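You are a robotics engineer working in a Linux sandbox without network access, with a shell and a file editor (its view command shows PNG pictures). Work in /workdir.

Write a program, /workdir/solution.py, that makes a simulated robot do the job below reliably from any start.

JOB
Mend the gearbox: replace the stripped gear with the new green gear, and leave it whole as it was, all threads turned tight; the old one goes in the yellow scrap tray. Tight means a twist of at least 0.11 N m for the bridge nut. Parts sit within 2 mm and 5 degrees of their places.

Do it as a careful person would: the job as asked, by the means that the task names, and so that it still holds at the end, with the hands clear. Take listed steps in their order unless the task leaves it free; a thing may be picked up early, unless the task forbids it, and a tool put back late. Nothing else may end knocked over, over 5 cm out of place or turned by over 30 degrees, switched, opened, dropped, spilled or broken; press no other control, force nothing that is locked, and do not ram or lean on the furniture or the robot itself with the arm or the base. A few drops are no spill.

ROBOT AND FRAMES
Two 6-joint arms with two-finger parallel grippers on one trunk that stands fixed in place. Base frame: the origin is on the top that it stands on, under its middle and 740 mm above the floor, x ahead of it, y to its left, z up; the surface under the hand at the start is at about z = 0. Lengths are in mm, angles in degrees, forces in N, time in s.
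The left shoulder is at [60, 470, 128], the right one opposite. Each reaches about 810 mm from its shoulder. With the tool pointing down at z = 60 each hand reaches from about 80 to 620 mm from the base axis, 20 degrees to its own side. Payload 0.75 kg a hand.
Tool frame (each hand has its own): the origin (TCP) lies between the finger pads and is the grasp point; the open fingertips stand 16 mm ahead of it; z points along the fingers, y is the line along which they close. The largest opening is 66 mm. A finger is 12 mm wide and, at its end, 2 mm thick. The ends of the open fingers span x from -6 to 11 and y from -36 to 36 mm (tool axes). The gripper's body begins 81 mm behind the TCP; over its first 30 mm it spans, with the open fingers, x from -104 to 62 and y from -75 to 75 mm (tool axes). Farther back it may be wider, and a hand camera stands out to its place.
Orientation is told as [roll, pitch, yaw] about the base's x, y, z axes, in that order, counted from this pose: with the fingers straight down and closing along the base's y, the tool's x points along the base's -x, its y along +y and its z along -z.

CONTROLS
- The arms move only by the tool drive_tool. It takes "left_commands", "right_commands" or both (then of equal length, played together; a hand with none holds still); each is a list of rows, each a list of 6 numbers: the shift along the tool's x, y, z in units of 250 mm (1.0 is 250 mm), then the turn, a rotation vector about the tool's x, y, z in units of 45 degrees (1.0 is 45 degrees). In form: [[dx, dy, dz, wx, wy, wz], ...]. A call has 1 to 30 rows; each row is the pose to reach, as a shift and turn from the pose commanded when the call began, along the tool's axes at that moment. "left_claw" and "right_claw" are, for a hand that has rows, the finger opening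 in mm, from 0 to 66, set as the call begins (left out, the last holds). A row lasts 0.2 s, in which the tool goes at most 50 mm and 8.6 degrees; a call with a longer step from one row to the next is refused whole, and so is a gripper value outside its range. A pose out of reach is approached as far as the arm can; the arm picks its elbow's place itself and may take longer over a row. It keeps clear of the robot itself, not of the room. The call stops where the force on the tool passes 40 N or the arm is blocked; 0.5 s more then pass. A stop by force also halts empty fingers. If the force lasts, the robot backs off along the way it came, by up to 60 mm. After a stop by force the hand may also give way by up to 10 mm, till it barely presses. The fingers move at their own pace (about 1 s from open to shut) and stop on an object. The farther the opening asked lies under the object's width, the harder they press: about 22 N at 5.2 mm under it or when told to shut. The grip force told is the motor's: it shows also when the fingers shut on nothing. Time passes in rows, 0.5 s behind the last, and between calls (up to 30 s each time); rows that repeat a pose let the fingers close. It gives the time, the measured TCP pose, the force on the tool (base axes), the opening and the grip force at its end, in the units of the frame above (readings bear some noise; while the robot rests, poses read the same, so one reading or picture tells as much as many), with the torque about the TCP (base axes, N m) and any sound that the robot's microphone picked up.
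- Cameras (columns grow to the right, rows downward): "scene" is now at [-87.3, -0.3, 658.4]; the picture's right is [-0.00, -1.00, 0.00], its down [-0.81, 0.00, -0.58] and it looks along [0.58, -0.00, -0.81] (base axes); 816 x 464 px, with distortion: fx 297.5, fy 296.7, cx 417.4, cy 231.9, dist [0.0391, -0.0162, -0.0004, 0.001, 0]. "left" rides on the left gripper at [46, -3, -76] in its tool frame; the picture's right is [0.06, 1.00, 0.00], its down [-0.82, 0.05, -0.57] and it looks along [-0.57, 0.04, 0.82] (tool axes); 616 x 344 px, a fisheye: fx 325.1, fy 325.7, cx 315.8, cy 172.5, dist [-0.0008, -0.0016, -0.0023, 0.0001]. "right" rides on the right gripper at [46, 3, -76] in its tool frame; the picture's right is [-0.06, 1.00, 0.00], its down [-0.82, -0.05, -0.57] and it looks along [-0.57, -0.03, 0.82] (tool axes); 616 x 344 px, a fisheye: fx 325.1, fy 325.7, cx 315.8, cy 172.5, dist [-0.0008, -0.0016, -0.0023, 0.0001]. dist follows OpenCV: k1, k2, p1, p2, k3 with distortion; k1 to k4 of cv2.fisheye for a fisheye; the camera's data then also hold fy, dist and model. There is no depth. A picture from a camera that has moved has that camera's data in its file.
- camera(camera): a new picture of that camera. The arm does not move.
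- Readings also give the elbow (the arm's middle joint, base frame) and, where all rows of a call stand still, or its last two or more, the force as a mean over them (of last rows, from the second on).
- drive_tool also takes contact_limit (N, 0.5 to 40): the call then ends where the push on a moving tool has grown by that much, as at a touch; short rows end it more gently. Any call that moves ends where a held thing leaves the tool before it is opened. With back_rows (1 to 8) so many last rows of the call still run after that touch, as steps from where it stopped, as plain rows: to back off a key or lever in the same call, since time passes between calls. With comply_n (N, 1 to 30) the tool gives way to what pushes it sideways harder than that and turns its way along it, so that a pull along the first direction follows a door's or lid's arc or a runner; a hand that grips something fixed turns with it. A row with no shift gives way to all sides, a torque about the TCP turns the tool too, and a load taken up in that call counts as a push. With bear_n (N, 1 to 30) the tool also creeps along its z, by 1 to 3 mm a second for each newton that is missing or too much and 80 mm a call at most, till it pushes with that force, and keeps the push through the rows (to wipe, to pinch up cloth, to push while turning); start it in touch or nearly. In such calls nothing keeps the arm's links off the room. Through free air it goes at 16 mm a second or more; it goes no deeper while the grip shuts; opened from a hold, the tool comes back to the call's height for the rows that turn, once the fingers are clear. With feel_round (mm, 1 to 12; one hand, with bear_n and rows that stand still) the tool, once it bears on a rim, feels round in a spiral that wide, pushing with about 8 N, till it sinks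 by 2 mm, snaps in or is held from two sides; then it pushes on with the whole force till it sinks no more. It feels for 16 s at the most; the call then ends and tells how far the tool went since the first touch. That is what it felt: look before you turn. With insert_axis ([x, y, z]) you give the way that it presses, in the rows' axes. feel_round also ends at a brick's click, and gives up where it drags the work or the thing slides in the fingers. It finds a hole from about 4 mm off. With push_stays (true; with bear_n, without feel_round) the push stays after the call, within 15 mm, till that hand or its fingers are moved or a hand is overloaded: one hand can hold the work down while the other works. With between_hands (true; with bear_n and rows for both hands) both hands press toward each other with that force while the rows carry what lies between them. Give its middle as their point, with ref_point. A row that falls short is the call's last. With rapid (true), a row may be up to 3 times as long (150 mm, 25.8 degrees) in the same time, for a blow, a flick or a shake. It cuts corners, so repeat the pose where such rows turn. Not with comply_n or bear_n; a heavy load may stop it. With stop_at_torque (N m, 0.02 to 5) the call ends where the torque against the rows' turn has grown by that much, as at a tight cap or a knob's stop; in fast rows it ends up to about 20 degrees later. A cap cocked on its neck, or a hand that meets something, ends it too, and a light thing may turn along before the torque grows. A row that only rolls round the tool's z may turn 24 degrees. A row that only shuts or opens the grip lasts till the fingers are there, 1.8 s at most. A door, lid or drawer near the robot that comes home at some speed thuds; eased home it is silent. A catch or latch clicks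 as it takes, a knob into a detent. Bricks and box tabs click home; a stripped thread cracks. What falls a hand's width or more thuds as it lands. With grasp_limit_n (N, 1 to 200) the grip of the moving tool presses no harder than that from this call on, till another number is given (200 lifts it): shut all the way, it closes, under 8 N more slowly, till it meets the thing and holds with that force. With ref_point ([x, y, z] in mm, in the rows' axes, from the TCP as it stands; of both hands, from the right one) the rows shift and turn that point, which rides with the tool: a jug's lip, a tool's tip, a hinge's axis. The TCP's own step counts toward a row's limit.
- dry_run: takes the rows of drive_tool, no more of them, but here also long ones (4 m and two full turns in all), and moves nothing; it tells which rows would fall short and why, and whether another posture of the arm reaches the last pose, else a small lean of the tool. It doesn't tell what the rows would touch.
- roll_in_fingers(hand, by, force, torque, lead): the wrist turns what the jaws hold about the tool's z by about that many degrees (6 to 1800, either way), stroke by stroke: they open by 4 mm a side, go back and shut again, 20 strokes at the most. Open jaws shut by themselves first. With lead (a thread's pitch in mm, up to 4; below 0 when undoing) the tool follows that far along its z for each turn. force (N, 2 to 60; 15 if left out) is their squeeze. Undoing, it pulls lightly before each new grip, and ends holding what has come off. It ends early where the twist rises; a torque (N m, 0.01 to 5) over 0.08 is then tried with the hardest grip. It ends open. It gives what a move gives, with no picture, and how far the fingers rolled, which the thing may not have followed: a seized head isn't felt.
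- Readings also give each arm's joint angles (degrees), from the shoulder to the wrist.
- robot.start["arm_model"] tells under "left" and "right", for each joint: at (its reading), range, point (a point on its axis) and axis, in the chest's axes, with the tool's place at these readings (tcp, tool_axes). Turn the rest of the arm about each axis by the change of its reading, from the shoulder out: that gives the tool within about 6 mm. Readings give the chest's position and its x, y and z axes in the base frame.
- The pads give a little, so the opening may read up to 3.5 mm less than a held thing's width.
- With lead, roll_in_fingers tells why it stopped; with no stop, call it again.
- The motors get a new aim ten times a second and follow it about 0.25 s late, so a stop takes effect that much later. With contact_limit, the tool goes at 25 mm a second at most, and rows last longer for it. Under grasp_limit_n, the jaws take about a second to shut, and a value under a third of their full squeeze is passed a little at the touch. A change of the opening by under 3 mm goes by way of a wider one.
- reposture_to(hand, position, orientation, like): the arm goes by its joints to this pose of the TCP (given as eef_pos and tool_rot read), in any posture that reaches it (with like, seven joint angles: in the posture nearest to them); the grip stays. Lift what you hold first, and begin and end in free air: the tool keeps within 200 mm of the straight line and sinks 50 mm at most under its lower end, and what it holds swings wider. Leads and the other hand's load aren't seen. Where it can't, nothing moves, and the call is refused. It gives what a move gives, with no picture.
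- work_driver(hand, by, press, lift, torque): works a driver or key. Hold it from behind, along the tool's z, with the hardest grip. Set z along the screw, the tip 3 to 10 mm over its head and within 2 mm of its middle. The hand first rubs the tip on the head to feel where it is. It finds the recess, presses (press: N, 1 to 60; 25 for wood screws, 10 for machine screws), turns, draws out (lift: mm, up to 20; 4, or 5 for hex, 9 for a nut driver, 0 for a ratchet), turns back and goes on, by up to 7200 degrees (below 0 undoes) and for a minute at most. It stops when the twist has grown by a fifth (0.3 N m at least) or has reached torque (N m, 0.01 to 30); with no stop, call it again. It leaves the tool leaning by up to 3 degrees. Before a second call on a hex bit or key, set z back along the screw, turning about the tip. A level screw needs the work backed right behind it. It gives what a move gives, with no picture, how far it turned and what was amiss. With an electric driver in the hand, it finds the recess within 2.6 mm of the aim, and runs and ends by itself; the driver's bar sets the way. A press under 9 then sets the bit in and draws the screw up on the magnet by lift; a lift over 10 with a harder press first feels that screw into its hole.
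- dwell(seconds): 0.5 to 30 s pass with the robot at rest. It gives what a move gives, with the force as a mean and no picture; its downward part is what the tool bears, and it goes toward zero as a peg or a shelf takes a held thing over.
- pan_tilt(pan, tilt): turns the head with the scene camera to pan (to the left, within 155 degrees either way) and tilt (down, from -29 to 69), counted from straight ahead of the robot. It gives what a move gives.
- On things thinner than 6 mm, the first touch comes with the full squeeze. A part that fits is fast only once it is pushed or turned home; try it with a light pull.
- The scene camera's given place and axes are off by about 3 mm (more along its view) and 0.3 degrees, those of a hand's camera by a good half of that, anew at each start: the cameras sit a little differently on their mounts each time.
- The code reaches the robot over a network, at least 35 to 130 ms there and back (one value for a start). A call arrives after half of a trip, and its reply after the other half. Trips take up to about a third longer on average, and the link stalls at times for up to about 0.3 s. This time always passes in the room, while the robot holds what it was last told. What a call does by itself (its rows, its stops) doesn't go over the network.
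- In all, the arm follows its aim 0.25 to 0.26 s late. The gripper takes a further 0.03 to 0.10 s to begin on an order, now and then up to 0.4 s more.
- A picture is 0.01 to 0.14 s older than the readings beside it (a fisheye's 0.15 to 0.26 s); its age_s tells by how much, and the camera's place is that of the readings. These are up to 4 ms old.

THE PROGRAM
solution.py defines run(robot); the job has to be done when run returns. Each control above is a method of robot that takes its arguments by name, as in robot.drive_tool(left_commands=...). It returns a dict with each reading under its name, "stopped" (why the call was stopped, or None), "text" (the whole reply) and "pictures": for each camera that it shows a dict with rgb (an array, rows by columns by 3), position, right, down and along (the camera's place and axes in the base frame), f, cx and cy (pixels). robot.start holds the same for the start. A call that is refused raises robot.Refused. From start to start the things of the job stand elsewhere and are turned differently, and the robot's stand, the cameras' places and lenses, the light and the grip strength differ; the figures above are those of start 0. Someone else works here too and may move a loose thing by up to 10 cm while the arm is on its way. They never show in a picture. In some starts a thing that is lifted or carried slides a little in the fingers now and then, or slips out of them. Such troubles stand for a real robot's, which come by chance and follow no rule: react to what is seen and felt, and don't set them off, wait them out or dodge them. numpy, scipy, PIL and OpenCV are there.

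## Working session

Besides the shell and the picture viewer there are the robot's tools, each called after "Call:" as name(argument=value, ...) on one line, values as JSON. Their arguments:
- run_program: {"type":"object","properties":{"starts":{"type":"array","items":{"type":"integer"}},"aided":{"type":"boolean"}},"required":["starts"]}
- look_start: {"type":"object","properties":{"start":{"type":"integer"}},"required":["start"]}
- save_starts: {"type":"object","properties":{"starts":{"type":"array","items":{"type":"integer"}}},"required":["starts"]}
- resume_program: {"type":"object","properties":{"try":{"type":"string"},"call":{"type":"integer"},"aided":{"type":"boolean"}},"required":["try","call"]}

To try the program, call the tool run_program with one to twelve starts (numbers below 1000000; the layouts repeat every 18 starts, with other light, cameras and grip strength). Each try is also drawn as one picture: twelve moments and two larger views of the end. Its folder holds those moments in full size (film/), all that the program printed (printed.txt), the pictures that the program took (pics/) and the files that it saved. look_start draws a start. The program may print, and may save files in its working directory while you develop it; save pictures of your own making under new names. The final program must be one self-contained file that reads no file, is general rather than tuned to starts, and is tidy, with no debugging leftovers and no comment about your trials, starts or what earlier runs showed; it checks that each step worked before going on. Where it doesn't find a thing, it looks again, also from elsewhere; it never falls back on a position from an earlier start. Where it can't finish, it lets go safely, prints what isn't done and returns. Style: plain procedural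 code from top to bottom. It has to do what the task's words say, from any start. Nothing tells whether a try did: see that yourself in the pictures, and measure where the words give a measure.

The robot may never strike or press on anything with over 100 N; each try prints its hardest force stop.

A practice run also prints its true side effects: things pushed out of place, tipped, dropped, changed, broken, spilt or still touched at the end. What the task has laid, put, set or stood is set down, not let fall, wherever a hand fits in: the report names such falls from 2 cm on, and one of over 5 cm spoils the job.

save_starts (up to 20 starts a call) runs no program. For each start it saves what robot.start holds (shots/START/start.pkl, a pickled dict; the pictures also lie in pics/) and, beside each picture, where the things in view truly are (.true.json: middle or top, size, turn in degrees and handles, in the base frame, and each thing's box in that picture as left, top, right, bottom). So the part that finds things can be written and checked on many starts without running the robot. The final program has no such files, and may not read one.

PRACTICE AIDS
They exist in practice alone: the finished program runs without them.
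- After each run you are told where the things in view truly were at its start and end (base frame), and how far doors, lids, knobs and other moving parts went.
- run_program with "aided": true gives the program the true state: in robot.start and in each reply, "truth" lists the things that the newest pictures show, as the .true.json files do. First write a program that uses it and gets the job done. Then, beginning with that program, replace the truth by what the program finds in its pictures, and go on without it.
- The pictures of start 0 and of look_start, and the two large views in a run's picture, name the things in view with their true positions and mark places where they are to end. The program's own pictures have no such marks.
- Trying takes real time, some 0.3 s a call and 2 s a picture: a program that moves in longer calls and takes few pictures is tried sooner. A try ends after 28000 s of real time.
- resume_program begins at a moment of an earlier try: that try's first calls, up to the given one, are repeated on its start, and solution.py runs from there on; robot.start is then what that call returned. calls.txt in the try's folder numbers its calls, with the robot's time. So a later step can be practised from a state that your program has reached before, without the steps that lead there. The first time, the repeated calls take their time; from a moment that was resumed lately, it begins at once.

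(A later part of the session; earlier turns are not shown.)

View /workdir/pics/m1.png

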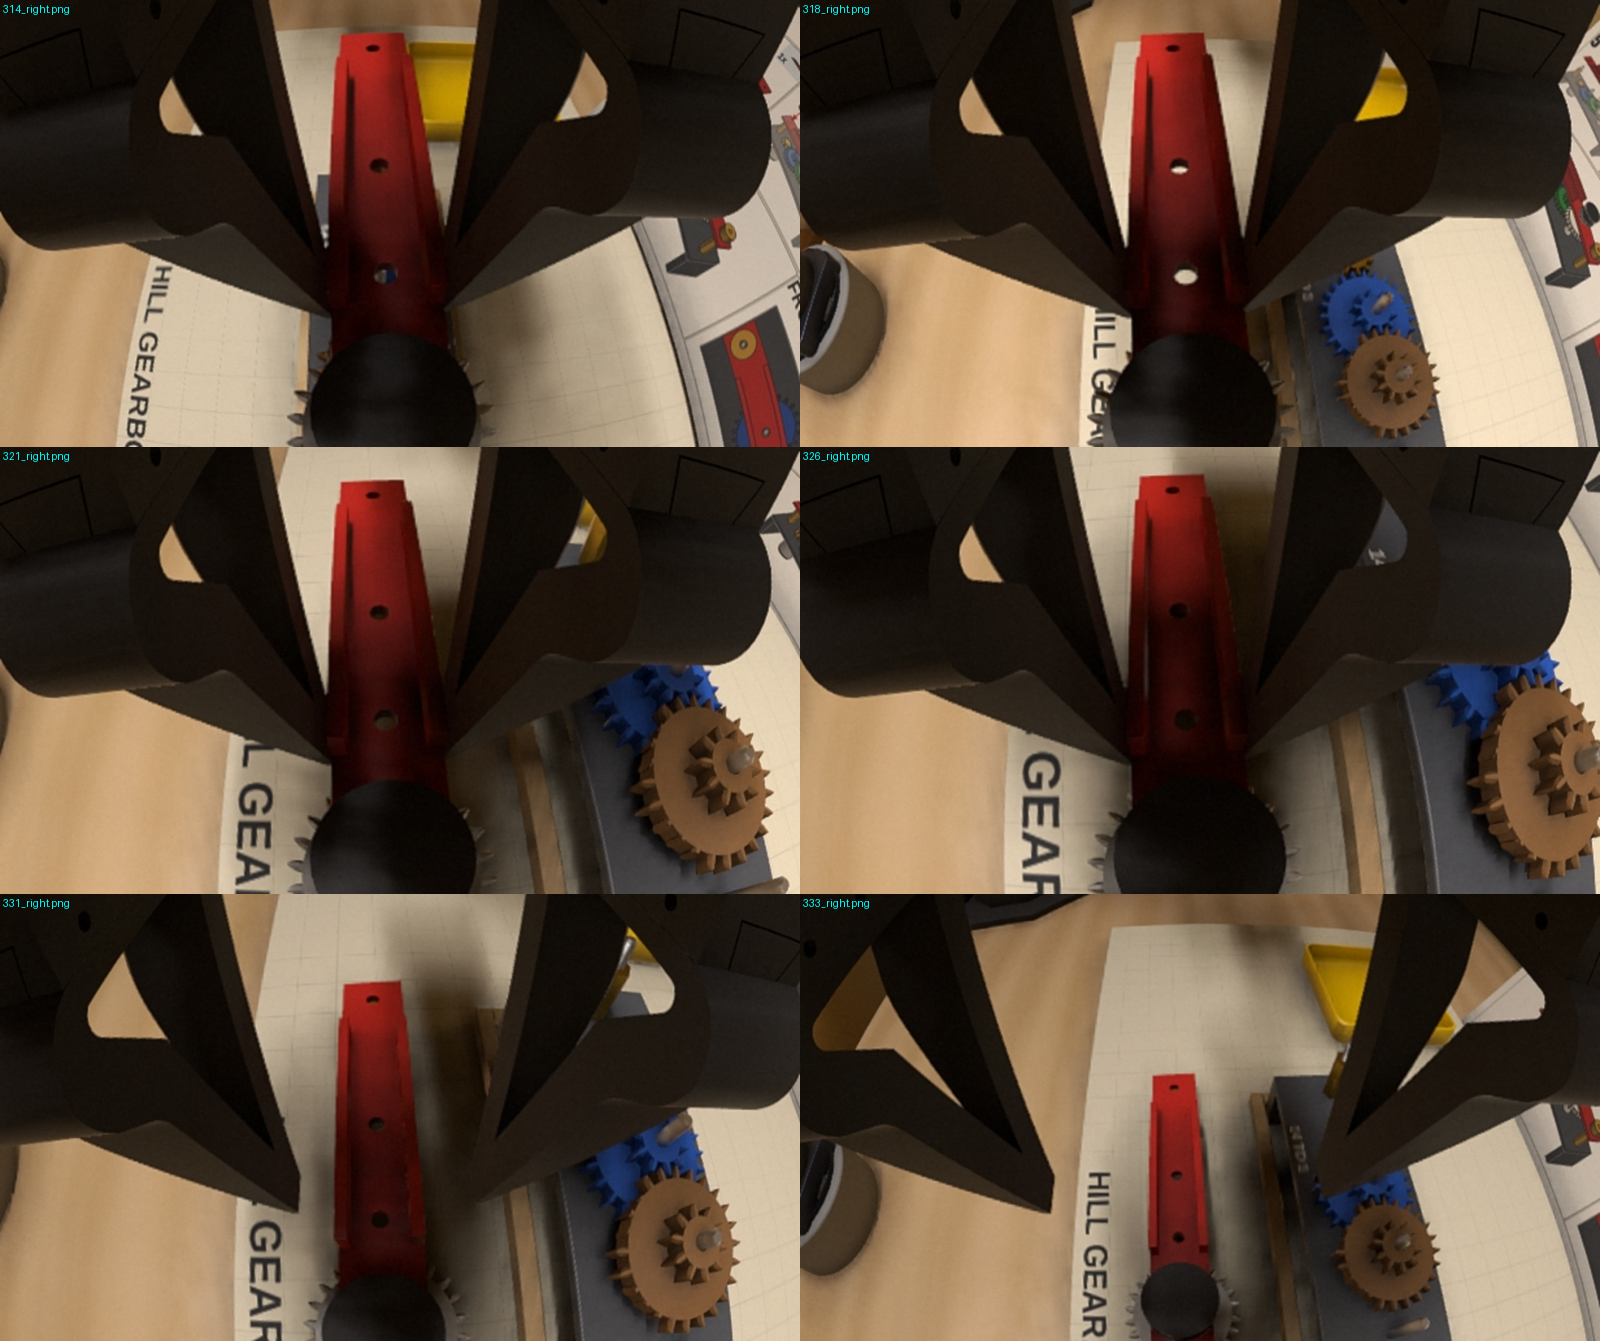

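View /workdir/pics/m2.png

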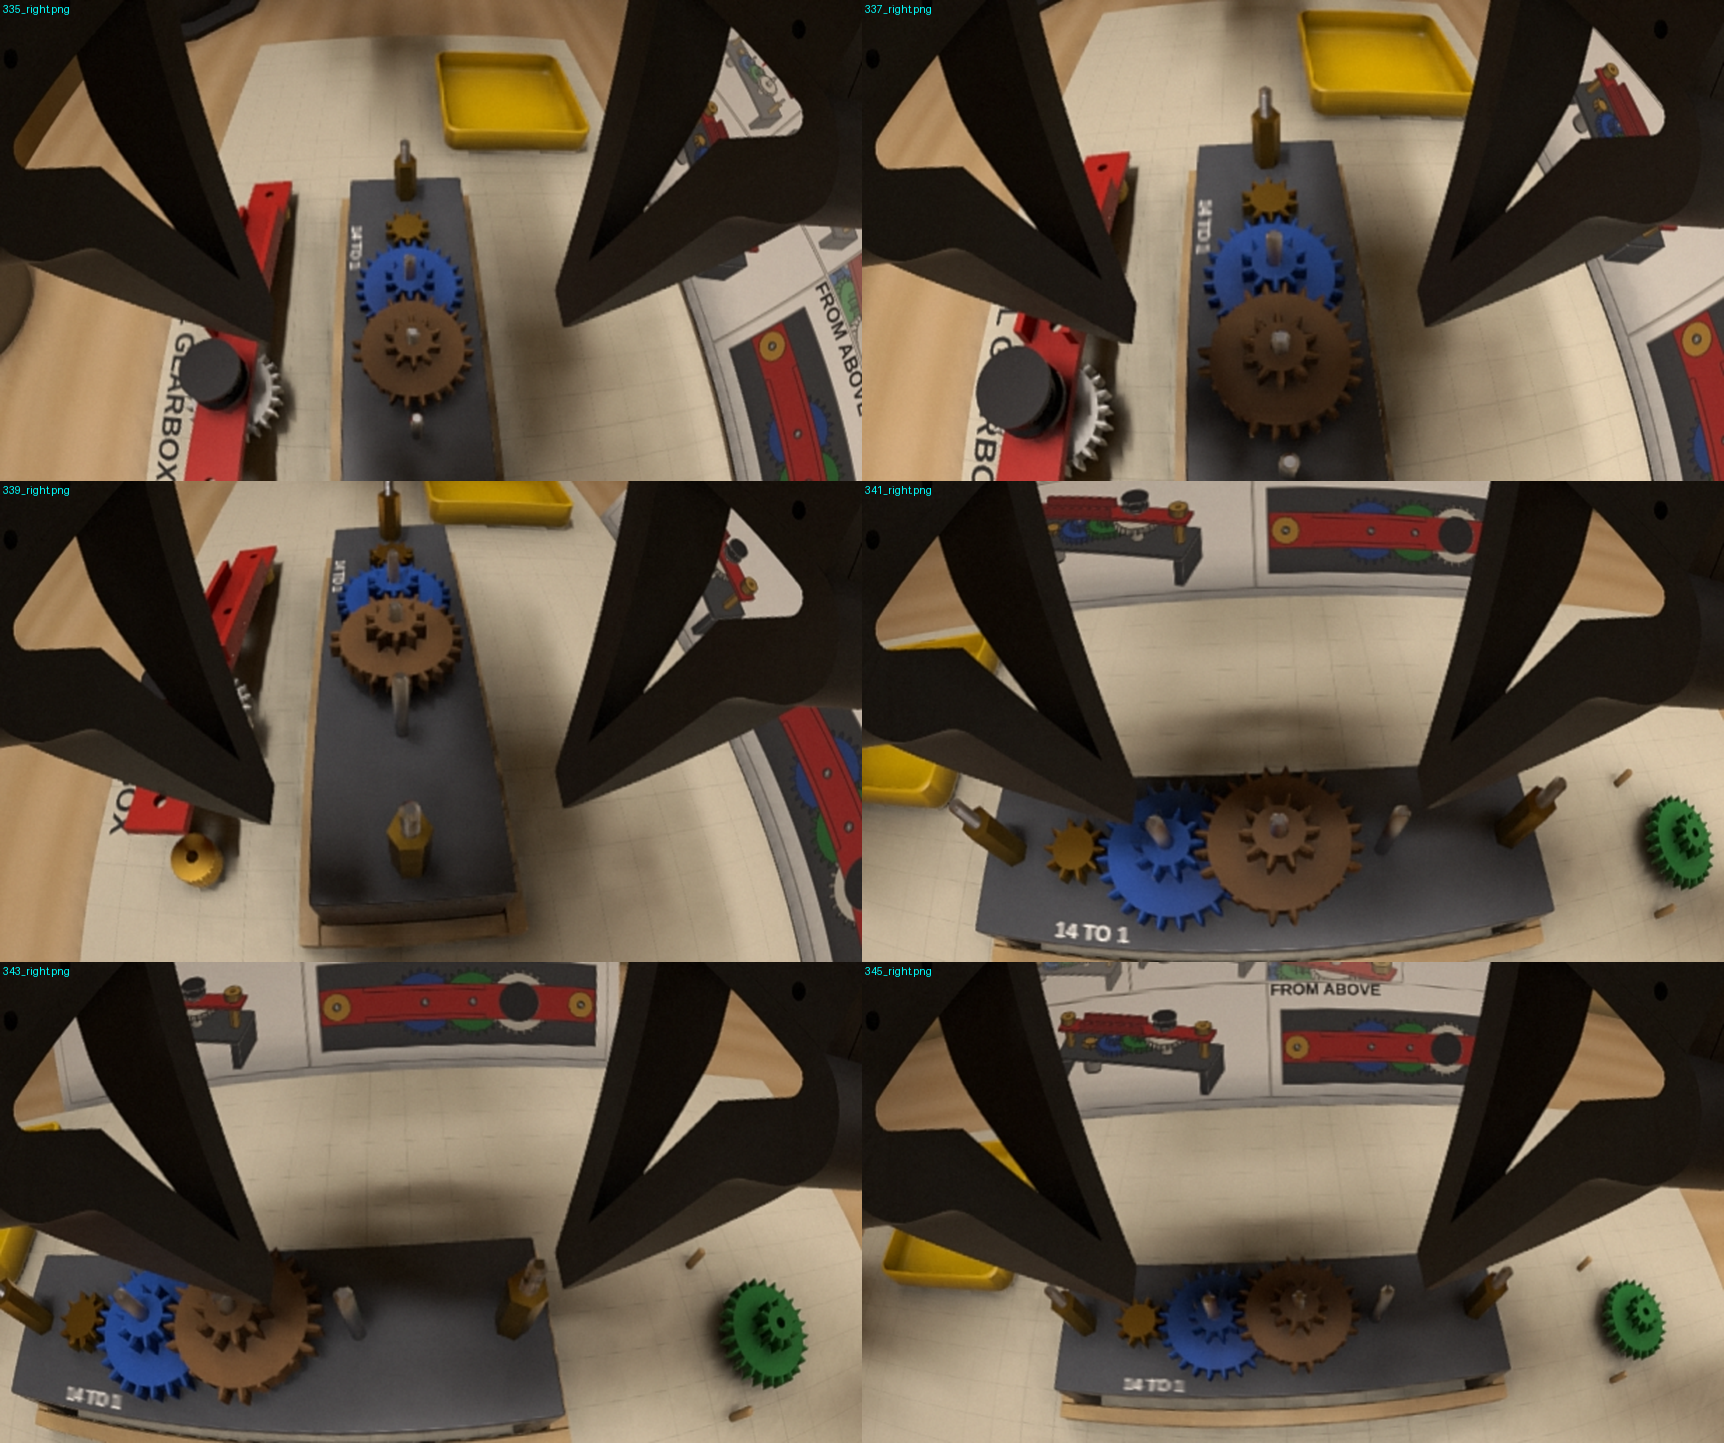

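```bash
cd /workdir; ls; ls dev runs; wc -l dev/*.py; cat dev/mk.sh; cat dev/vis0.py dev/kin.py
```

```text
dev
pics
runs
shots
solution.py
start0
dev:
arm.py
dbg.py
e3.py
e4.py
e5.py
kin.py
lib0.py
mdl.py
mk.sh
mont.py
t1.py
t2.py
t3.py
t4.py
trk.py
vis0.py

runs:
002_start1
003_start1
004_start1
005_start1
005_start2
005_start23
006_start1
007_start1
008_start1
009_start1
010_start1
011_start1
012_start1
013_start1
   69 dev/arm.py
   19 dev/dbg.py
   28 dev/e3.py
   15 dev/e4.py
   15 dev/e5.py
   27 dev/kin.py
   33 dev/lib0.py
   52 dev/mdl.py
   19 dev/mont.py
   19 dev/t1.py
   22 dev/t2.py
   18 dev/t3.py
   57 dev/t4.py
  138 dev/trk.py
   48 dev/vis0.py
  579 total
#!/bin/bash
# concatenate modules into solution.py, dropping the local imports
cd /workdir/dev; cat "$@" | grep -vE '^from (vis0|kin|trk|mdl|arm) import' > ../solution.py
import numpy as np, cv2, json
from scipy.spatial.transform import Rotation as Rot
from scipy.ndimage import map_coordinates
from PIL import Image
np.set_printoptions(precision=2, suppress=True, linewidth=200)

def T(R=None, p=(0, 0, 0)):
    M = np.eye(4)
    if R is not None: M[:3, :3] = R
    M[:3, 3] = p
    return M
def turn(v): return Rot.from_rotvec(v, degrees=True).as_matrix()
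def apply(M, P): return np.asarray(P, float) @ M[:3, :3].T + M[:3, 3]
inv = np.linalg.inv
def load(f):
    c = json.load(open(f.replace('.png', '.json')))
    c['rgb'] = np.array(Image.open(f).convert('RGB'))
    return c
def cam_pose(c):
    R = Rot.from_matrix(np.array([c['right'], c['down'], c['along']]).T).as_matrix()
    return T(R, c['position'])
def project(c, P):
    k = c['dist']; P = np.asarray(P, float)
    x, y, z = P[..., 0], P[..., 1], P[..., 2]
    if c['model'] == 'fisheye':
        r = np.hypot(x, y) + 1e-9
        a = np.arctan2(r, z); q = np.minimum(a, 1.4) ** 2
        s = a * (1 + q * (k[0] + q * (k[1] + q * (k[2] + q * k[3])))) / r
        x, y = x * s, y * s
    else:
        z = np.maximum(z, 1e-3)
        x, y = x / z, y / z
        q = np.minimum(x * x + y * y, 3.0)
        s = 1 + q * (k[0] + q * (k[1] + q * k[4]))
        x, y = x * s + 2 * k[2] * x * y + k[3] * (q + 2 * x * x), y * s + k[2] * (q + 2 * y * y) + 2 * k[3] * x * y
    return np.stack([c['cx'] + c['f'] * x, c['cy'] + c['fy'] * y], -1)
def rays(c, uv):
    uv = np.asarray(uv, float)
    want = (uv - [c['cx'], c['cy']]) / [c['f'], c['fy']]
    m = want.copy()
    for i in range(6):
        if c['model'] == 'fisheye':
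            a = np.linalg.norm(m, axis=-1, keepdims=True) + 1e-9
            d = np.concatenate([m / a * np.sin(a), np.cos(a)], -1)
        else:
            d = np.concatenate([m, np.ones_like(m[..., :1])], -1)
        m = m + (uv - project(c, d)) / [c['f'], c['fy']]
    return d / np.linalg.norm(d, axis=-1, keepdims=True)
from vis0 import *
DOWN = np.diag([-1., 1., -1.])
USED = [0, 1, 3, 4, 5, 6]
def rot_of(rpy): return Rot.from_euler('xyz', rpy, degrees=True).as_matrix() @ DOWN
def rpy_of(R): return Rot.from_matrix(R @ DOWN).as_euler('xyz', degrees=True)
def rotvec(R): return Rot.from_matrix(R).as_rotvec(degrees=True)
def gap(A, B): return np.r_[B[:3, 3] - A[:3, 3], rotvec(B[:3, :3] @ A[:3, :3].T)]
def chain(start, hand):
    m = start['arm_model'][hand]; chest = T(np.array(start['chest axes']).T, start['chest position'])
    axis = np.array(m['axis'])[USED] @ chest[:3, :3].T
    return dict(at=np.array(m['at'])[USED], range=np.array(m['range'])[USED], point=apply(chest, np.array(m['point'])[USED]),
                axis=axis / np.linalg.norm(axis, axis=1, keepdims=True), tool=chest @ T(Rot.from_matrix(np.array(m['tool_axes']).T).as_matrix(), m['tcp']))
def forward(m, q):
    M = np.eye(4); axes, points = [], []
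    for a, p, d in zip(m['axis'], m['point'], q - m['at']):
        axes.append(M[:3, :3] @ a); points.append(apply(M, p))
        R = turn(a * d); M = M @ T(R, p - R @ p)
    M = M @ m['tool']; axes = np.array(axes)
    return M, np.vstack([np.radians(np.cross(axes, M[:3, 3] - np.array(points))).T, axes.T])
def joints(m, goal, q):
    w = np.array([1, 1, 1, 3, 3, 3.])
    for i in range(60):
        M, J = forward(m, q); e = gap(M, goal) * w; J = J * w[:, None]
        if np.abs(e).max() < .002: break
        d = np.linalg.solve(J.T @ J + .001 * np.eye(6), J.T @ e)
        q = np.clip(q + d / max(1, np.abs(d).max() / 15), *m['range'].T)
    return q, np.abs(e).max()
```

```bash
cd /workdir; cat dev/trk.py dev/mdl.py
```

```text
from vis0 import *
PALETTE = {'board': (190, 172, 140), 'wood': (160, 125, 80), 'frame': (66, 62, 62), 'red': (150, 32, 24), 'brass': (135, 92, 24),
           'steel': (140, 130, 118), 'blue': (30, 58, 120), 'green': (30, 90, 36), 'brown': (100, 64, 36), 'white': (175, 160, 145),
           'black': (36, 32, 30), 'yellow': (170, 120, 8), 'hole': (25, 18, 12)}
NAMES = list(PALETTE)
def ring(r, x=0, y=0, n=24, a=0):
    t = np.radians(a) + np.arange(n) * 2 * np.pi / n
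    return np.c_[x + r * np.cos(t), y + r * np.sin(t)]
def rect(x0, x1, y0, y1): return np.array([[x0, y0], [x1, y0], [x1, y1], [x0, y1]], float)
def cog(n, root, tip, base, top):
    tooth = np.array([[np.sqrt(root ** 2 - base ** 2), -base], [tip, -top], [tip, top], [np.sqrt(root ** 2 - base ** 2), base]])
    return np.vstack([tooth @ turn([0, 0, 360 * i / n])[:2, :2].T for i in range(n)])
def prism(colour, z0, z1, *loops, sharp=True):
    a = np.vstack(loops); b = np.vstack([np.roll(l, -1, 0) for l in loops]); before = np.vstack([np.roll(l, 1, 0) for l in loops])
    return dict(colour=NAMES.index(colour) if colour else -1, z=(z0, z1), a=a, e=b - a, before=a - before, lo=a.min(0), hi=a.max(0), sharp=sharp and bool(colour))
def cross(a, b): return a[..., 0] * b[..., 1] - a[..., 1] * b[..., 0]
def cast(things, D):
    """things: list of (prisms, pose in the camera's frame)."""
    depth = np.full(len(D), 1e9); colour = np.full(len(D), -1); owner = np.full(len(D), -1); k = -1
    for shape, M in things:
        o = -M[:3, 3] @ M[:3, :3]; d = D @ M[:3, :3]
        dz = np.where(np.abs(d[:, 2]) < 1e-6, 1e-6, d[:, 2])
        for p in shape:
            k += 1
            t = (np.array(p['z']) - o[2]) / dz[:, None]
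            ta, tb = np.maximum(t.min(1), 0), t.max(1)
            A, B = o[:2] + d[:, :2] * ta[:, None], o[:2] + d[:, :2] * tb[:, None]
            i = np.flatnonzero((tb > 0) & (ta < depth) & (np.minimum(A, B) < p['hi']).all(1) & (np.maximum(A, B) > p['lo']).all(1))
            if not len(i): continue
            w = p['a'] - o[:2]; den = cross(d[i, None, :2], p['e']) + 1e-12
            t, s = cross(w, p['e']) / den, cross(w, d[i, None, :2]) / den
            ahead = (s >= 0) & (s < 1) & (t > ta[i, None])
            hit = np.where(ahead.sum(1) % 2 == 1, ta[i], np.where(ahead, t, 1e9).min(1))
            ok = (hit <= tb[i]) & (hit < depth[i])
            depth[i[ok]], colour[i[ok]], owner[i[ok]] = hit[ok], p['colour'], k
    return depth, colour, owner
def outline(shape, M, gap=2.5):
    """Points and tangents on the rims and upright edges of a shape, and the prism of each."""
    o = -M[:3, 3] @ M[:3, :3]; P, D, K = [], [], []
    for k, p in enumerate(shape):
        if not p['sharp']: continue
        L = np.linalg.norm(p['e'], axis=1); n = np.ceil(L / gap).astype(int)
        i = np.repeat(np.arange(len(n)), n); s = (np.arange(n.sum()) - np.repeat(n.cumsum() - n, n) + .5) / n[i]
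        xy = p['a'][i] + s[:, None] * p['e'][i]; e = np.c_[p['e'][i] / L[i, None], np.zeros(len(i))]
        for z in p['z']:
            P.append(np.c_[xy, np.full(len(xy), z)]); D.append(e)
        edge = p['a'][cross(p['a'] - o[:2], p['e']) * cross(p['a'] - o[:2], p['before']) < 0]
        n = int(np.ceil((p['z'][1] - p['z'][0]) / gap))
        for z in np.linspace(*p['z'], 2 * n + 1)[1::2]:
            P.append(np.c_[edge, np.full(len(edge), z)]); D.append(np.tile([0, 0, 1.], (len(edge), 1)))
        K += [k] * (sum(map(len, P)) - len(K))
    return np.vstack(P), np.vstack(D), np.array(K)
def place(c, M, P, D):
    uv = project(c, apply(M, P)); t = project(c, apply(M, P + .1 * D)) - uv
    t /= np.linalg.norm(t, axis=1, keepdims=True) + 1e-9
    return uv, np.c_[-t[:, 1], t[:, 0]]
def visible(c, shape, M, others, mask=None):
    P, D, K = outline(shape, M)
    uv, n = place(c, M, P, D); h, w = c['rgb'].shape[:2]
    ok = (uv[:, 0] > 4) & (uv[:, 0] < w - 5) & (uv[:, 1] > 4) & (uv[:, 1] < h - 5) & (apply(M, P)[:, 2] > 10)
    if mask is not None: ok[ok] = ~mask[uv[ok, 1].astype(int), uv[ok, 0].astype(int)]
    P, D, K, uv, n = P[ok], D[ok], K[ok], uv[ok], n[ok]
    off = np.array([-2.5, -.3, .3, 2.5])
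    depth, colour, owner = (a.reshape(4, -1) for a in cast([(shape, M)] + others, rays(c, (uv + off[:, None, None] * n).reshape(-1, 2))))
    near = ((owner[1:3] == K) & (np.abs(depth[1:3] - np.linalg.norm(apply(M, P), axis=1)) < 3)).any(0)
    ok = near & (colour[1] != colour[2]) & (colour[0] == colour[1]) & (colour[2] == colour[3]) & (colour.min(0) >= 0)
    return P[ok], D[ok], colour[1, ok], colour[2, ok], K[ok]
MIX = np.array([[1 / 3, 1 / 3, 1 / 3], [1, -1, 0], [.5, .5, -1]])
def tone(rgb): return (np.log(np.asarray(rgb, np.float32) + 12) @ MIX.T).astype(np.float32)
TONES = tone(list(PALETTE.values()))
SPREAD = np.array([.55, .16, .22], np.float32)
def sample(img, uv):
    return cv2.remap(img, uv[..., 0].astype(np.float32), uv[..., 1].astype(np.float32), cv2.INTER_CUBIC, borderMode=cv2.BORDER_REPLICATE)
def prep(c):
    if 'tone' not in c:
        c['soft'] = cv2.GaussianBlur(c['rgb'].astype(np.float32), (0, 0), .7)
        c['tone'] = tone(c['soft'])
def like(t, k): return 1 / (1 + (((t - TONES[k]) / SPREAD) ** 2).sum(-1) / 3)
def find_edges(c, uv, n, A, B, reach):
    s = np.arange(-reach - 3, reach + 3.1, .5)
    pts = uv[:, None] + s[:, None] * n[:, None]
    rgb = sample(c['soft'], pts).clip(0, 255); t = tone(rgb)
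    want = (TONES[B] - TONES[A]) / SPREAD ** 2; want /= np.linalg.norm(want * SPREAD, axis=1, keepdims=True)
    g = ((t[:, 2:] - t[:, :-2]) * want[:, None]).sum(-1)[:, 4:-4]
    peak = (g[:, 1:-1] >= g[:, :-2]) & (g[:, 1:-1] > g[:, 2:])
    fit = like(t[:, 2:-10], A[:, None]) * like(t[:, 10:-2], B[:, None])
    score = peak * np.clip(g[:, 1:-1], 0, .6) * fit / (1 + (s[6:-6] / reach) ** 2)
    j = score.argmax(1) + 6; i = np.arange(len(j))
    win = rgb[i[:, None], j[:, None] + np.arange(-4, 5)]
    d = win[:, -1] - win[:, 0]
    f = (((win - win[:, :1]) * d[:, None]).sum(-1) / ((d * d).sum(-1)[:, None] + 1e-6)).clip(0, 1)
    return s[j] + (4.5 - f.sum(1)) * .5, score[i, j - 6]
def nudge(M, x, pivot):
    c = apply(M, pivot); R = turn(x[3:])
    return T(R, c + x[:3] - R @ c) @ M
def coarse(c, shape, M, others, mask, reach):
    P, D, A, B, K = visible(c, shape, M, others, mask)
    if len(P) < 12: return M
    k = max(1, len(P) // 300); P, D, A, B = P[::k], D[::k], A[::k], B[::k]
    uv, n = place(c, M, P, D)
    maps = np.stack([like(c['tone'], k) for k in range(len(NAMES))])
    if mask is not None: maps *= ~mask
    maps = np.pad(maps, ((0, 0), (reach + 4,) * 2, (reach + 4,) * 2)); total = 0
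    for a, b, ka, kb in zip(np.rint(uv - 2.5 * n).astype(int) + 4, np.rint(uv + 2.5 * n).astype(int) + 4, A, B):
        at = lambda q, k: maps[k, q[1]:q[1] + 2 * reach + 1, q[0]:q[0] + 2 * reach + 1]
        total = total + np.maximum(at(a, ka) * at(b, kb) - at(a, kb) * at(b, ka), 0)
    total = cv2.GaussianBlur(total, (0, 0), 1.5)
    y, x = np.unravel_index(total.argmax(), total.shape); mid = np.median(uv, 0)
    a, b = rays(c, np.array([mid, mid + [x - reach, y - reach]]))
    return T(turn(np.degrees(np.cross(a, b)))) @ M
def track(c, shape, M0, others=(), mask=None, search=0, steps=(10, 7, 4, 3, 2), slack=(10, 5), pivot=None, rigid=(), info=None):
    prep(c); M = M0; others = list(others)
    env = lambda M: others + [(s, M @ N) for s, N in rigid]
    if search: M = coarse(c, shape, M, env(M), mask, search)
    prior = np.repeat(1 / np.array(slack, float), 3) if len(slack) == 2 else 1 / np.array(slack, float); moved = np.zeros(6)
    for k, reach in enumerate(steps):
        if k % 2 == 0: P, D, A, B, K = visible(c, shape, M, env(M), mask)
        if len(P) < 12: return M0, 0, 0
        if k == 0 and pivot is None: pivot = P.mean(0)
        uv, n = place(c, M, P, D)
        off, score = find_edges(c, uv, n, A, B, reach)
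        J = np.stack([((project(c, apply(nudge(M, e * .01, pivot), P)) - uv) * n).sum(1) / .01 for e in np.eye(6)], 1)
        x = np.zeros(6); w0 = np.clip(score / .12, 0, 1) * (score > .02)
        for scale in reach * np.array([1, .6, .4, .3, .25]):
            w = w0 / (1 + ((off - J @ x) / scale) ** 2) ** 2 * .25
            H = J.T @ (w[:, None] * J) + np.diag(prior ** 2)
            x = np.linalg.solve(H, J.T @ (w * off) - prior ** 2 * moved)
        moved += x; M = nudge(M, x, pivot)
    res = off - J @ x; good = (np.abs(res) < 1) & (w0 > 0)
    if info is not None: info.update(P=P, D=D, A=A, B=B, K=K, uv=uv, n=n, off=off, res=res, w0=w0, good=good, cov=inv(H))
    return M, good.mean(), good.sum()
def overlay(c, infos, k=2):
    m = cv2.resize((255 * (c['rgb'] / 255.) ** .7).astype('uint8'), None, fx=k, fy=k, interpolation=cv2.INTER_CUBIC)
    for f in infos:
        if not f: continue
        for p, g in zip(f['uv'] + (f['off'] - f['res'])[:, None] * f['n'], f['good']):
            cv2.circle(m, tuple(np.rint((p + .5) * k - .5).astype(int).tolist()), 1, (0, 255, 0) if g else (255, 0, 255), -1)
    return m[::-1, ::-1] if c['model'] == 'fisheye' else m
from trk import *
PINS = (27.3, -7.1, -41.5)
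def put(shape, x=0, y=0, z=0, yaw=0):
    R = turn([0, 0, yaw])[:2, :2]; out = []
    for p in shape:
        a = p['a'] @ R.T + [x, y]
        out.append({**p, 'a': a, 'e': p['e'] @ R.T, 'before': p['before'] @ R.T, 'lo': a.min(0), 'hi': a.max(0), 'z': (p['z'][0] + z, p['z'][1] + z)})
    return out
BOARD = [prism('board', 0, 18, rect(-145, 175, -340, 340), sharp=False)]
FRAME = [prism('frame', 50, 54, rect(-32, 32, -103, 103)), prism('frame', 18, 50, rect(-32, 32, -103, -97), rect(-32, 32, 97, 103)),
         prism('wood', 18, 26, rect(-39, 39, -110, 110), rect(-33, 33, -104, 104), sharp=False), prism(None, 18, 19, rect(-33, 33, -104, 104))]
for y in (-90, 90): FRAME += [prism('brass', 54, 81, ring(5.5, 0, y, 6), sharp=False)]
NUT = [prism('brass', 0, 3, ring(5), sharp=False), prism('brass', 3, 12, ring(10), ring(2.6, n=12))]
BRIDGE = [prism('red', 0, 4, rect(-13, 13, -102, 102)), prism('red', 4, 14, rect(-13, -10, -18, 68), rect(10, 13, -18, 68))]
PULLEY = [prism('black', 0, 13, ring(15))]
BLUE = [prism(None, 0, 8, ring(26)), prism(None, 8, 16, ring(12))]
GEAR = [prism(None, 8, 16, ring(26)), prism(None, 16, 24, ring(12))]
WHITE = [prism(None, 16, 24, ring(26)), prism('white', 24, 46, ring(5))]
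SEATS = {'blue': (BLUE, PINS[0], 54), 'old': (GEAR, PINS[1], 54), 'new': (GEAR, PINS[1], 54), 'white': (WHITE, PINS[2], 54), 'bridge': (BRIDGE, 0, 81),
         'left nut': (NUT, 90, 85), 'right nut': (NUT, -90, 85), 'pulley': (PULLEY, PINS[2], 92)}
def gearbox(fitted):
    return FRAME + [p for n in fitted for p in put(SEATS[n][0], 0, *SEATS[n][1:])]
FINGER = np.array([[15.6, 18.65, -20], [8.73, .26, 17], [-1.02, -.13, 16], [-21.93, 5.76, -40]])
def finger_mask(c, mount, width):
    mask = np.zeros(c['rgb'].shape[:2], np.uint8)
    rim = np.vstack([[[25, 150, -47], [25, 15, -47], [21, 26, -42]], FINGER[1:], [[-29, 8, -58], [-29, 150, -58]]])
    rim = np.vstack([np.linspace(a, b, 8) for a, b in zip(rim, np.roll(rim, -1, 0))])
    for side in (1, -1):
        uv = project(c, apply(inv(mount), (rim + [0, width / 2, 0]) * [1, side, 1]))
        cv2.fillPoly(mask, [np.rint(uv).astype(np.int32)], 1)
    return cv2.dilate(mask, np.ones((9, 9))) > 0
def fit_mount(c, mount, width):
    prep(c); P, D = [], []
    for side in (1, -1):
        U = (FINGER + [0, width / 2, 0]) * [1, side, 1]
        for a, b, t in zip(U, U[1:], (np.linspace(.35, .95, 12), np.linspace(.2, .8, 5), np.linspace(.04, .9, 20))):
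            P.append(a + t[:, None] * (b - a)); D.append(np.tile(side * (b - a) / np.linalg.norm(b - a), (len(t), 1)))
    P, D = np.vstack(P), np.vstack(D); M = inv(mount); moved = np.zeros(6); prior = 1 / np.array([1.5, 1.5, 1.5, .1, .1, .1])
    grey = c['soft'].mean(-1)
    for reach in (25, 18, 12, 8, 5, 3, 3):
        uv, n = place(c, M, P, D); s = np.arange(-reach - 3, reach + 3.1, .5)
        v = sample(grey, uv[:, None] + s[:, None] * n[:, None]).clip(0, 255); t = np.log(v + 12)
        g = (t[:, 2:] - t[:, :-2])[:, 5:-5]; j = g.argmax(1) + 6
        win = v[np.arange(len(j))[:, None], j[:, None] + np.arange(-4, 5)]
        off = s[j] + (4.5 - ((win - win[:, :1]) / (win[:, -1:] - win[:, :1] + 1e-6)).clip(0, 1).sum(1)) * .5
        pivot = inv(M)[:3, 3]
        J = np.stack([((project(c, apply(nudge(M, e * .01, pivot), P)) - uv) * n).sum(1) / .01 for e in np.eye(6)], 1); x = np.zeros(6)
        for scale in reach * np.array([1, .5, .3, .2, .15]):
            w = (g.max(1) > .12) / (1 + ((off - J @ x) / scale) ** 2) ** 2
            x = np.linalg.solve(J.T @ (w[:, None] * J) + np.diag(prior ** 2), J.T @ (w * off) - prior ** 2 * moved)
        moved += x; M = nudge(M, x, pivot)
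    return inv(M), np.mean(np.abs(off - J @ x) < .7)
```

```bash
cd /workdir; cat dev/arm.py dev/dbg.py dev/e5.py dev/mont.py
```

```text
from kin import *
from mdl import *
from types import SimpleNamespace
import pickle
S = SimpleNamespace()
PLAY = np.array([.22, .68, .38, .1, .05, .25])
def begin(robot):
    S.robot = robot; S.now = dict(robot.start); S.arm = {}; S.log = []
    for hand in ('left', 'right'):
        c = robot.start['pictures'][hand]
        mount, q = fit_mount(c, inv(read(hand)) @ cam_pose(c), S.now[hand + '_grip_width'])
        print(hand, 'mount', mount[:3, 3], q)
        S.arm[hand] = SimpleNamespace(chain=chain(robot.start, hand), lag=np.zeros(6), mount=mount, shift=np.zeros(3), twist=np.eye(3))
def hear(reply):
    S.now.update(reply); return reply
def read(hand): return T(rot_of(S.now[hand + '_tool_rot']), S.now[hand + '_eef_pos'])
def angles(hand): return np.array(S.now[hand + '_joint angles'])[USED]
def tool(hand):
    a, M = S.arm[hand], read(hand)
    return T(a.twist @ M[:3, :3], M[:3, 3] + a.shift)
def as_read(hand, M):
    a = S.arm[hand]
    return T(a.twist.T @ M[:3, :3], M[:3, 3] - a.shift)
def shifted(M, d): return T(turn(d[3:]) @ M[:3, :3], M[:3, 3] + d[:3])
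def drive(hand, steps, claw=None, **more):
    R = read(hand)[:3, :3]
    more[hand + '_commands'] = [(np.r_[R.T @ d[:3] / 250, R.T @ d[3:] / 45]).tolist() for d in np.array(steps, float)]
    if claw is not None: more[hand + '_claw'] = float(claw)
    return hear(S.robot.drive_tool(**more))
def move(hand, goal, pace=30, hold=1, claw=None, **more):
    a = S.arm[hand]; M = read(hand); g = gap(M, as_read(hand, goal)); q = angles(hand)
    n = min(28, int(max(np.linalg.norm(g[:3]) / pace, np.linalg.norm(g[3:]) / 6.5)) + 1)
    base = forward(a.chain, q)[0]; J0 = forward(a.chain, q)[1]; lag = a.lag.copy(); steps = []
    for i in range(1, n + 1):
        q1 = joints(a.chain, shifted(base, g * i / n), q)[0]; J = forward(a.chain, q1)[1]
        lag = np.clip(lag + (q1 - q) * PLAY / .06, -PLAY, PLAY); q = q1
        steps.append(gap(M, shifted(shifted(M, g * i / n), J @ lag - J0 @ a.lag)))
    reply = drive(hand, steps + steps[-1:] * hold, claw, **more)
    a.lag = np.clip(lag + np.linalg.lstsq(J, gap(read(hand), as_read(hand, goal)), rcond=1e-3)[0], -PLAY, PLAY)
    return reply
def settle(hand, goal, near=.5, tries=5, **more):
    for i in range(tries):
        g = gap(tool(hand), goal)
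        if np.linalg.norm(g / [1, 1, 2, 1.2, 1.2, 1.2]) < near: break
        move(hand, goal, **more)
    return gap(tool(hand), goal)
def grip(hand, width, **more): return drive(hand, [np.zeros(6)] * 2, width, **more)
def picture(hand):
    c = S.robot.camera(camera=hand)['pictures'][hand]
    c['mask'] = finger_mask(c, S.arm[hand].mount, S.now[hand + '_grip_width'])
    return c
def eye(hand): return tool(hand) @ S.arm[hand].mount
def show(hand, tag):
    r = S.now; M = tool(hand)
    print('%-14s t=%.0f' % (tag, r['time_s']), apply(inv(S.box), M[:3, 3]).round(1), rpy_of(M[:3, :3]).round(1), 'F', r[hand + '_ft_force'], 'Mz', r[hand + '_moment'][2], 'w', r[hand + '_grip_width'], r[hand + '_finger_force'], r['stopped'] or '')
def sight(hand, search=0, tag=''):
    c = picture(hand); a = S.arm[hand]; info = {}
    M, share, count = track(c, gearbox(S.fitted), inv(eye(hand)) @ S.box, mask=c['mask'], search=search, rigid=[(BOARD, np.eye(4))], info=info, slack=(10, 5) if search else (2, .7))
    true = S.box @ inv(M) @ inv(a.mount); R = read(hand)
    S.log.append(dict(hand=hand, tag=tag, c={k: v for k, v in c.items() if k not in ('tone', 'soft', 'mask')}, M=M, read=R, width=S.now[hand + '_grip_width'], mount=a.mount, fitted=list(S.fitted), box=S.box))
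    if share > .5 and count > 40:
        a.twist, a.shift = true[:3, :3] @ R[:3, :3].T, true[:3, 3] - R[:3, 3]
    print('  sight', tag, '%.2f %d' % (share, count), a.shift, rotvec(a.twist))
def at(x, y, z, yaw, frame=None): return (S.box if frame is None else frame) @ T(rot_of([0, 0, yaw]), [x, y, z])
def extra(r): return [l for l in r['text'].split('\n') if not l.startswith(('left', 'right', 'chest', 'head', 'time'))]
def spin(hand, angle, rise=0, pace=20, **more):
    n = int(abs(angle) / pace) + 1
    more[hand + '_commands'] = [[0, 0, -rise * i / n / 250, 0, 0, -angle * i / n / 45] for i in range(1, n + 1)]
    return hear(S.robot.drive_tool(**more))
import time, os, glob
def wrap(robot):
    class W:
        Refused = robot.Refused; start = robot.start; calls = 0
        def __getattr__(self, n):
            def f(**k):
                self.calls += 1
                return getattr(robot, n)(**k)
            return f
    return W()
def mark(name):
    d = {k: v for k, v in vars(S).items() if k not in ('robot', 'log')}
    d['now'] = {k: v for k, v in d['now'].items() if k != 'pictures'}
    pickle.dump((S.robot.calls, d), open('mark_%s.pkl' % name, 'wb')); print('MARK', name, 'call', S.robot.calls)
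def restore(robot, path, call=None):
    n, d = pickle.load(open(path, 'rb')); vars(S).update(d); S.robot = robot; robot.calls = call or n; S.log = []; S.now.update(robot.start)
def truth(cam, *names):
    t = S.robot.camera(camera=cam).get('truth', [])
    print('   TRUE', [(x['name'], (np.array(x['centre']) - S.box[:3, 3]).round(0).tolist(), x['yaw'], x['tilt']) for x in t if 'size' in x and 'centre' in x and any(n in x['name'] for n in names)])
def run(robot):
    robot=wrap(robot); restore(robot,'/workdir/runs/012_start1/mark_c.pkl',269); t0=time.time(); h='right'
    try:
        S.fitted=['blue','old']; sight(h,tag='bridge held')
        move(h,at(0,-8,160,90)); move(h,at(-85,8,160,90)); sight(h,tag='bridge held')
        move(h,at(-85,20,85,90)); move(h,at(-85,20,85,90)); picture(h); truth('scene','bearing','white','pulley')
        G=at(-85,20,75,90); G=T(turn([-10,0,0])@G[:3,:3],G[:3,3]); move(h,G); truth('scene','bearing','white','pulley')
        G[2,3]=45; move(h,G,contact_limit=4); show(h,'down'); picture(h); truth('scene','bearing','white','pulley')
        grip(h,42); truth('scene','bearing','white','pulley'); G[2,3]=90; move(h,G); picture(h); move(h,at(-85,0,150,90),claw=66); picture(h)
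        for p in ((0,-30,170,90),(0,-7,125,90),(0,-90,115,90),(0,-7,125,0),(0,-60,115,0),(-20,0,170,0),(0,60,115,0)):
            move(h,at(*p)); sight(h,tag='open')
        truth('scene','bearing','white','pulley')
        mark('c')
    finally:
        pickle.dump(S.log,open('log.pkl','wb'))
import sys
from PIL import Image, ImageDraw
def mont(files, out, cols=2, scale=1.0, rot=False, crop=None):
    ims=[]
    for f in files:
        m=Image.open(f).convert('RGB')
        if crop: m=m.crop(crop)
        if rot: m=m.rotate(180)
        m=m.resize((int(m.width*scale),int(m.height*scale)),Image.LANCZOS)
        ImageDraw.Draw(m).text((3,3),f.split('/')[-1],fill=(0,255,255))
        ims.append(m)
    w=max(m.width for m in ims);h=max(m.height for m in ims)
    W=Image.new('RGB',(w*cols,h*((len(ims)+cols-1)//cols)))
    for i,m in enumerate(ims): W.paste(m,(w*(i%cols),h*(i//cols)))
    W.save(out)
if __name__=='__main__':
    import argparse
    a=argparse.ArgumentParser(); a.add_argument('f',nargs='+'); a.add_argument('-o',default='/workdir/pics/m.png'); a.add_argument('-c',type=int,default=2); a.add_argument('-s',type=float,default=1); a.add_argument('-r',action='store_true'); a.add_argument('--crop',type=int,nargs=4)
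    a=a.parse_args(); mont(a.f,a.o,a.c,a.s,a.r,a.crop)
```

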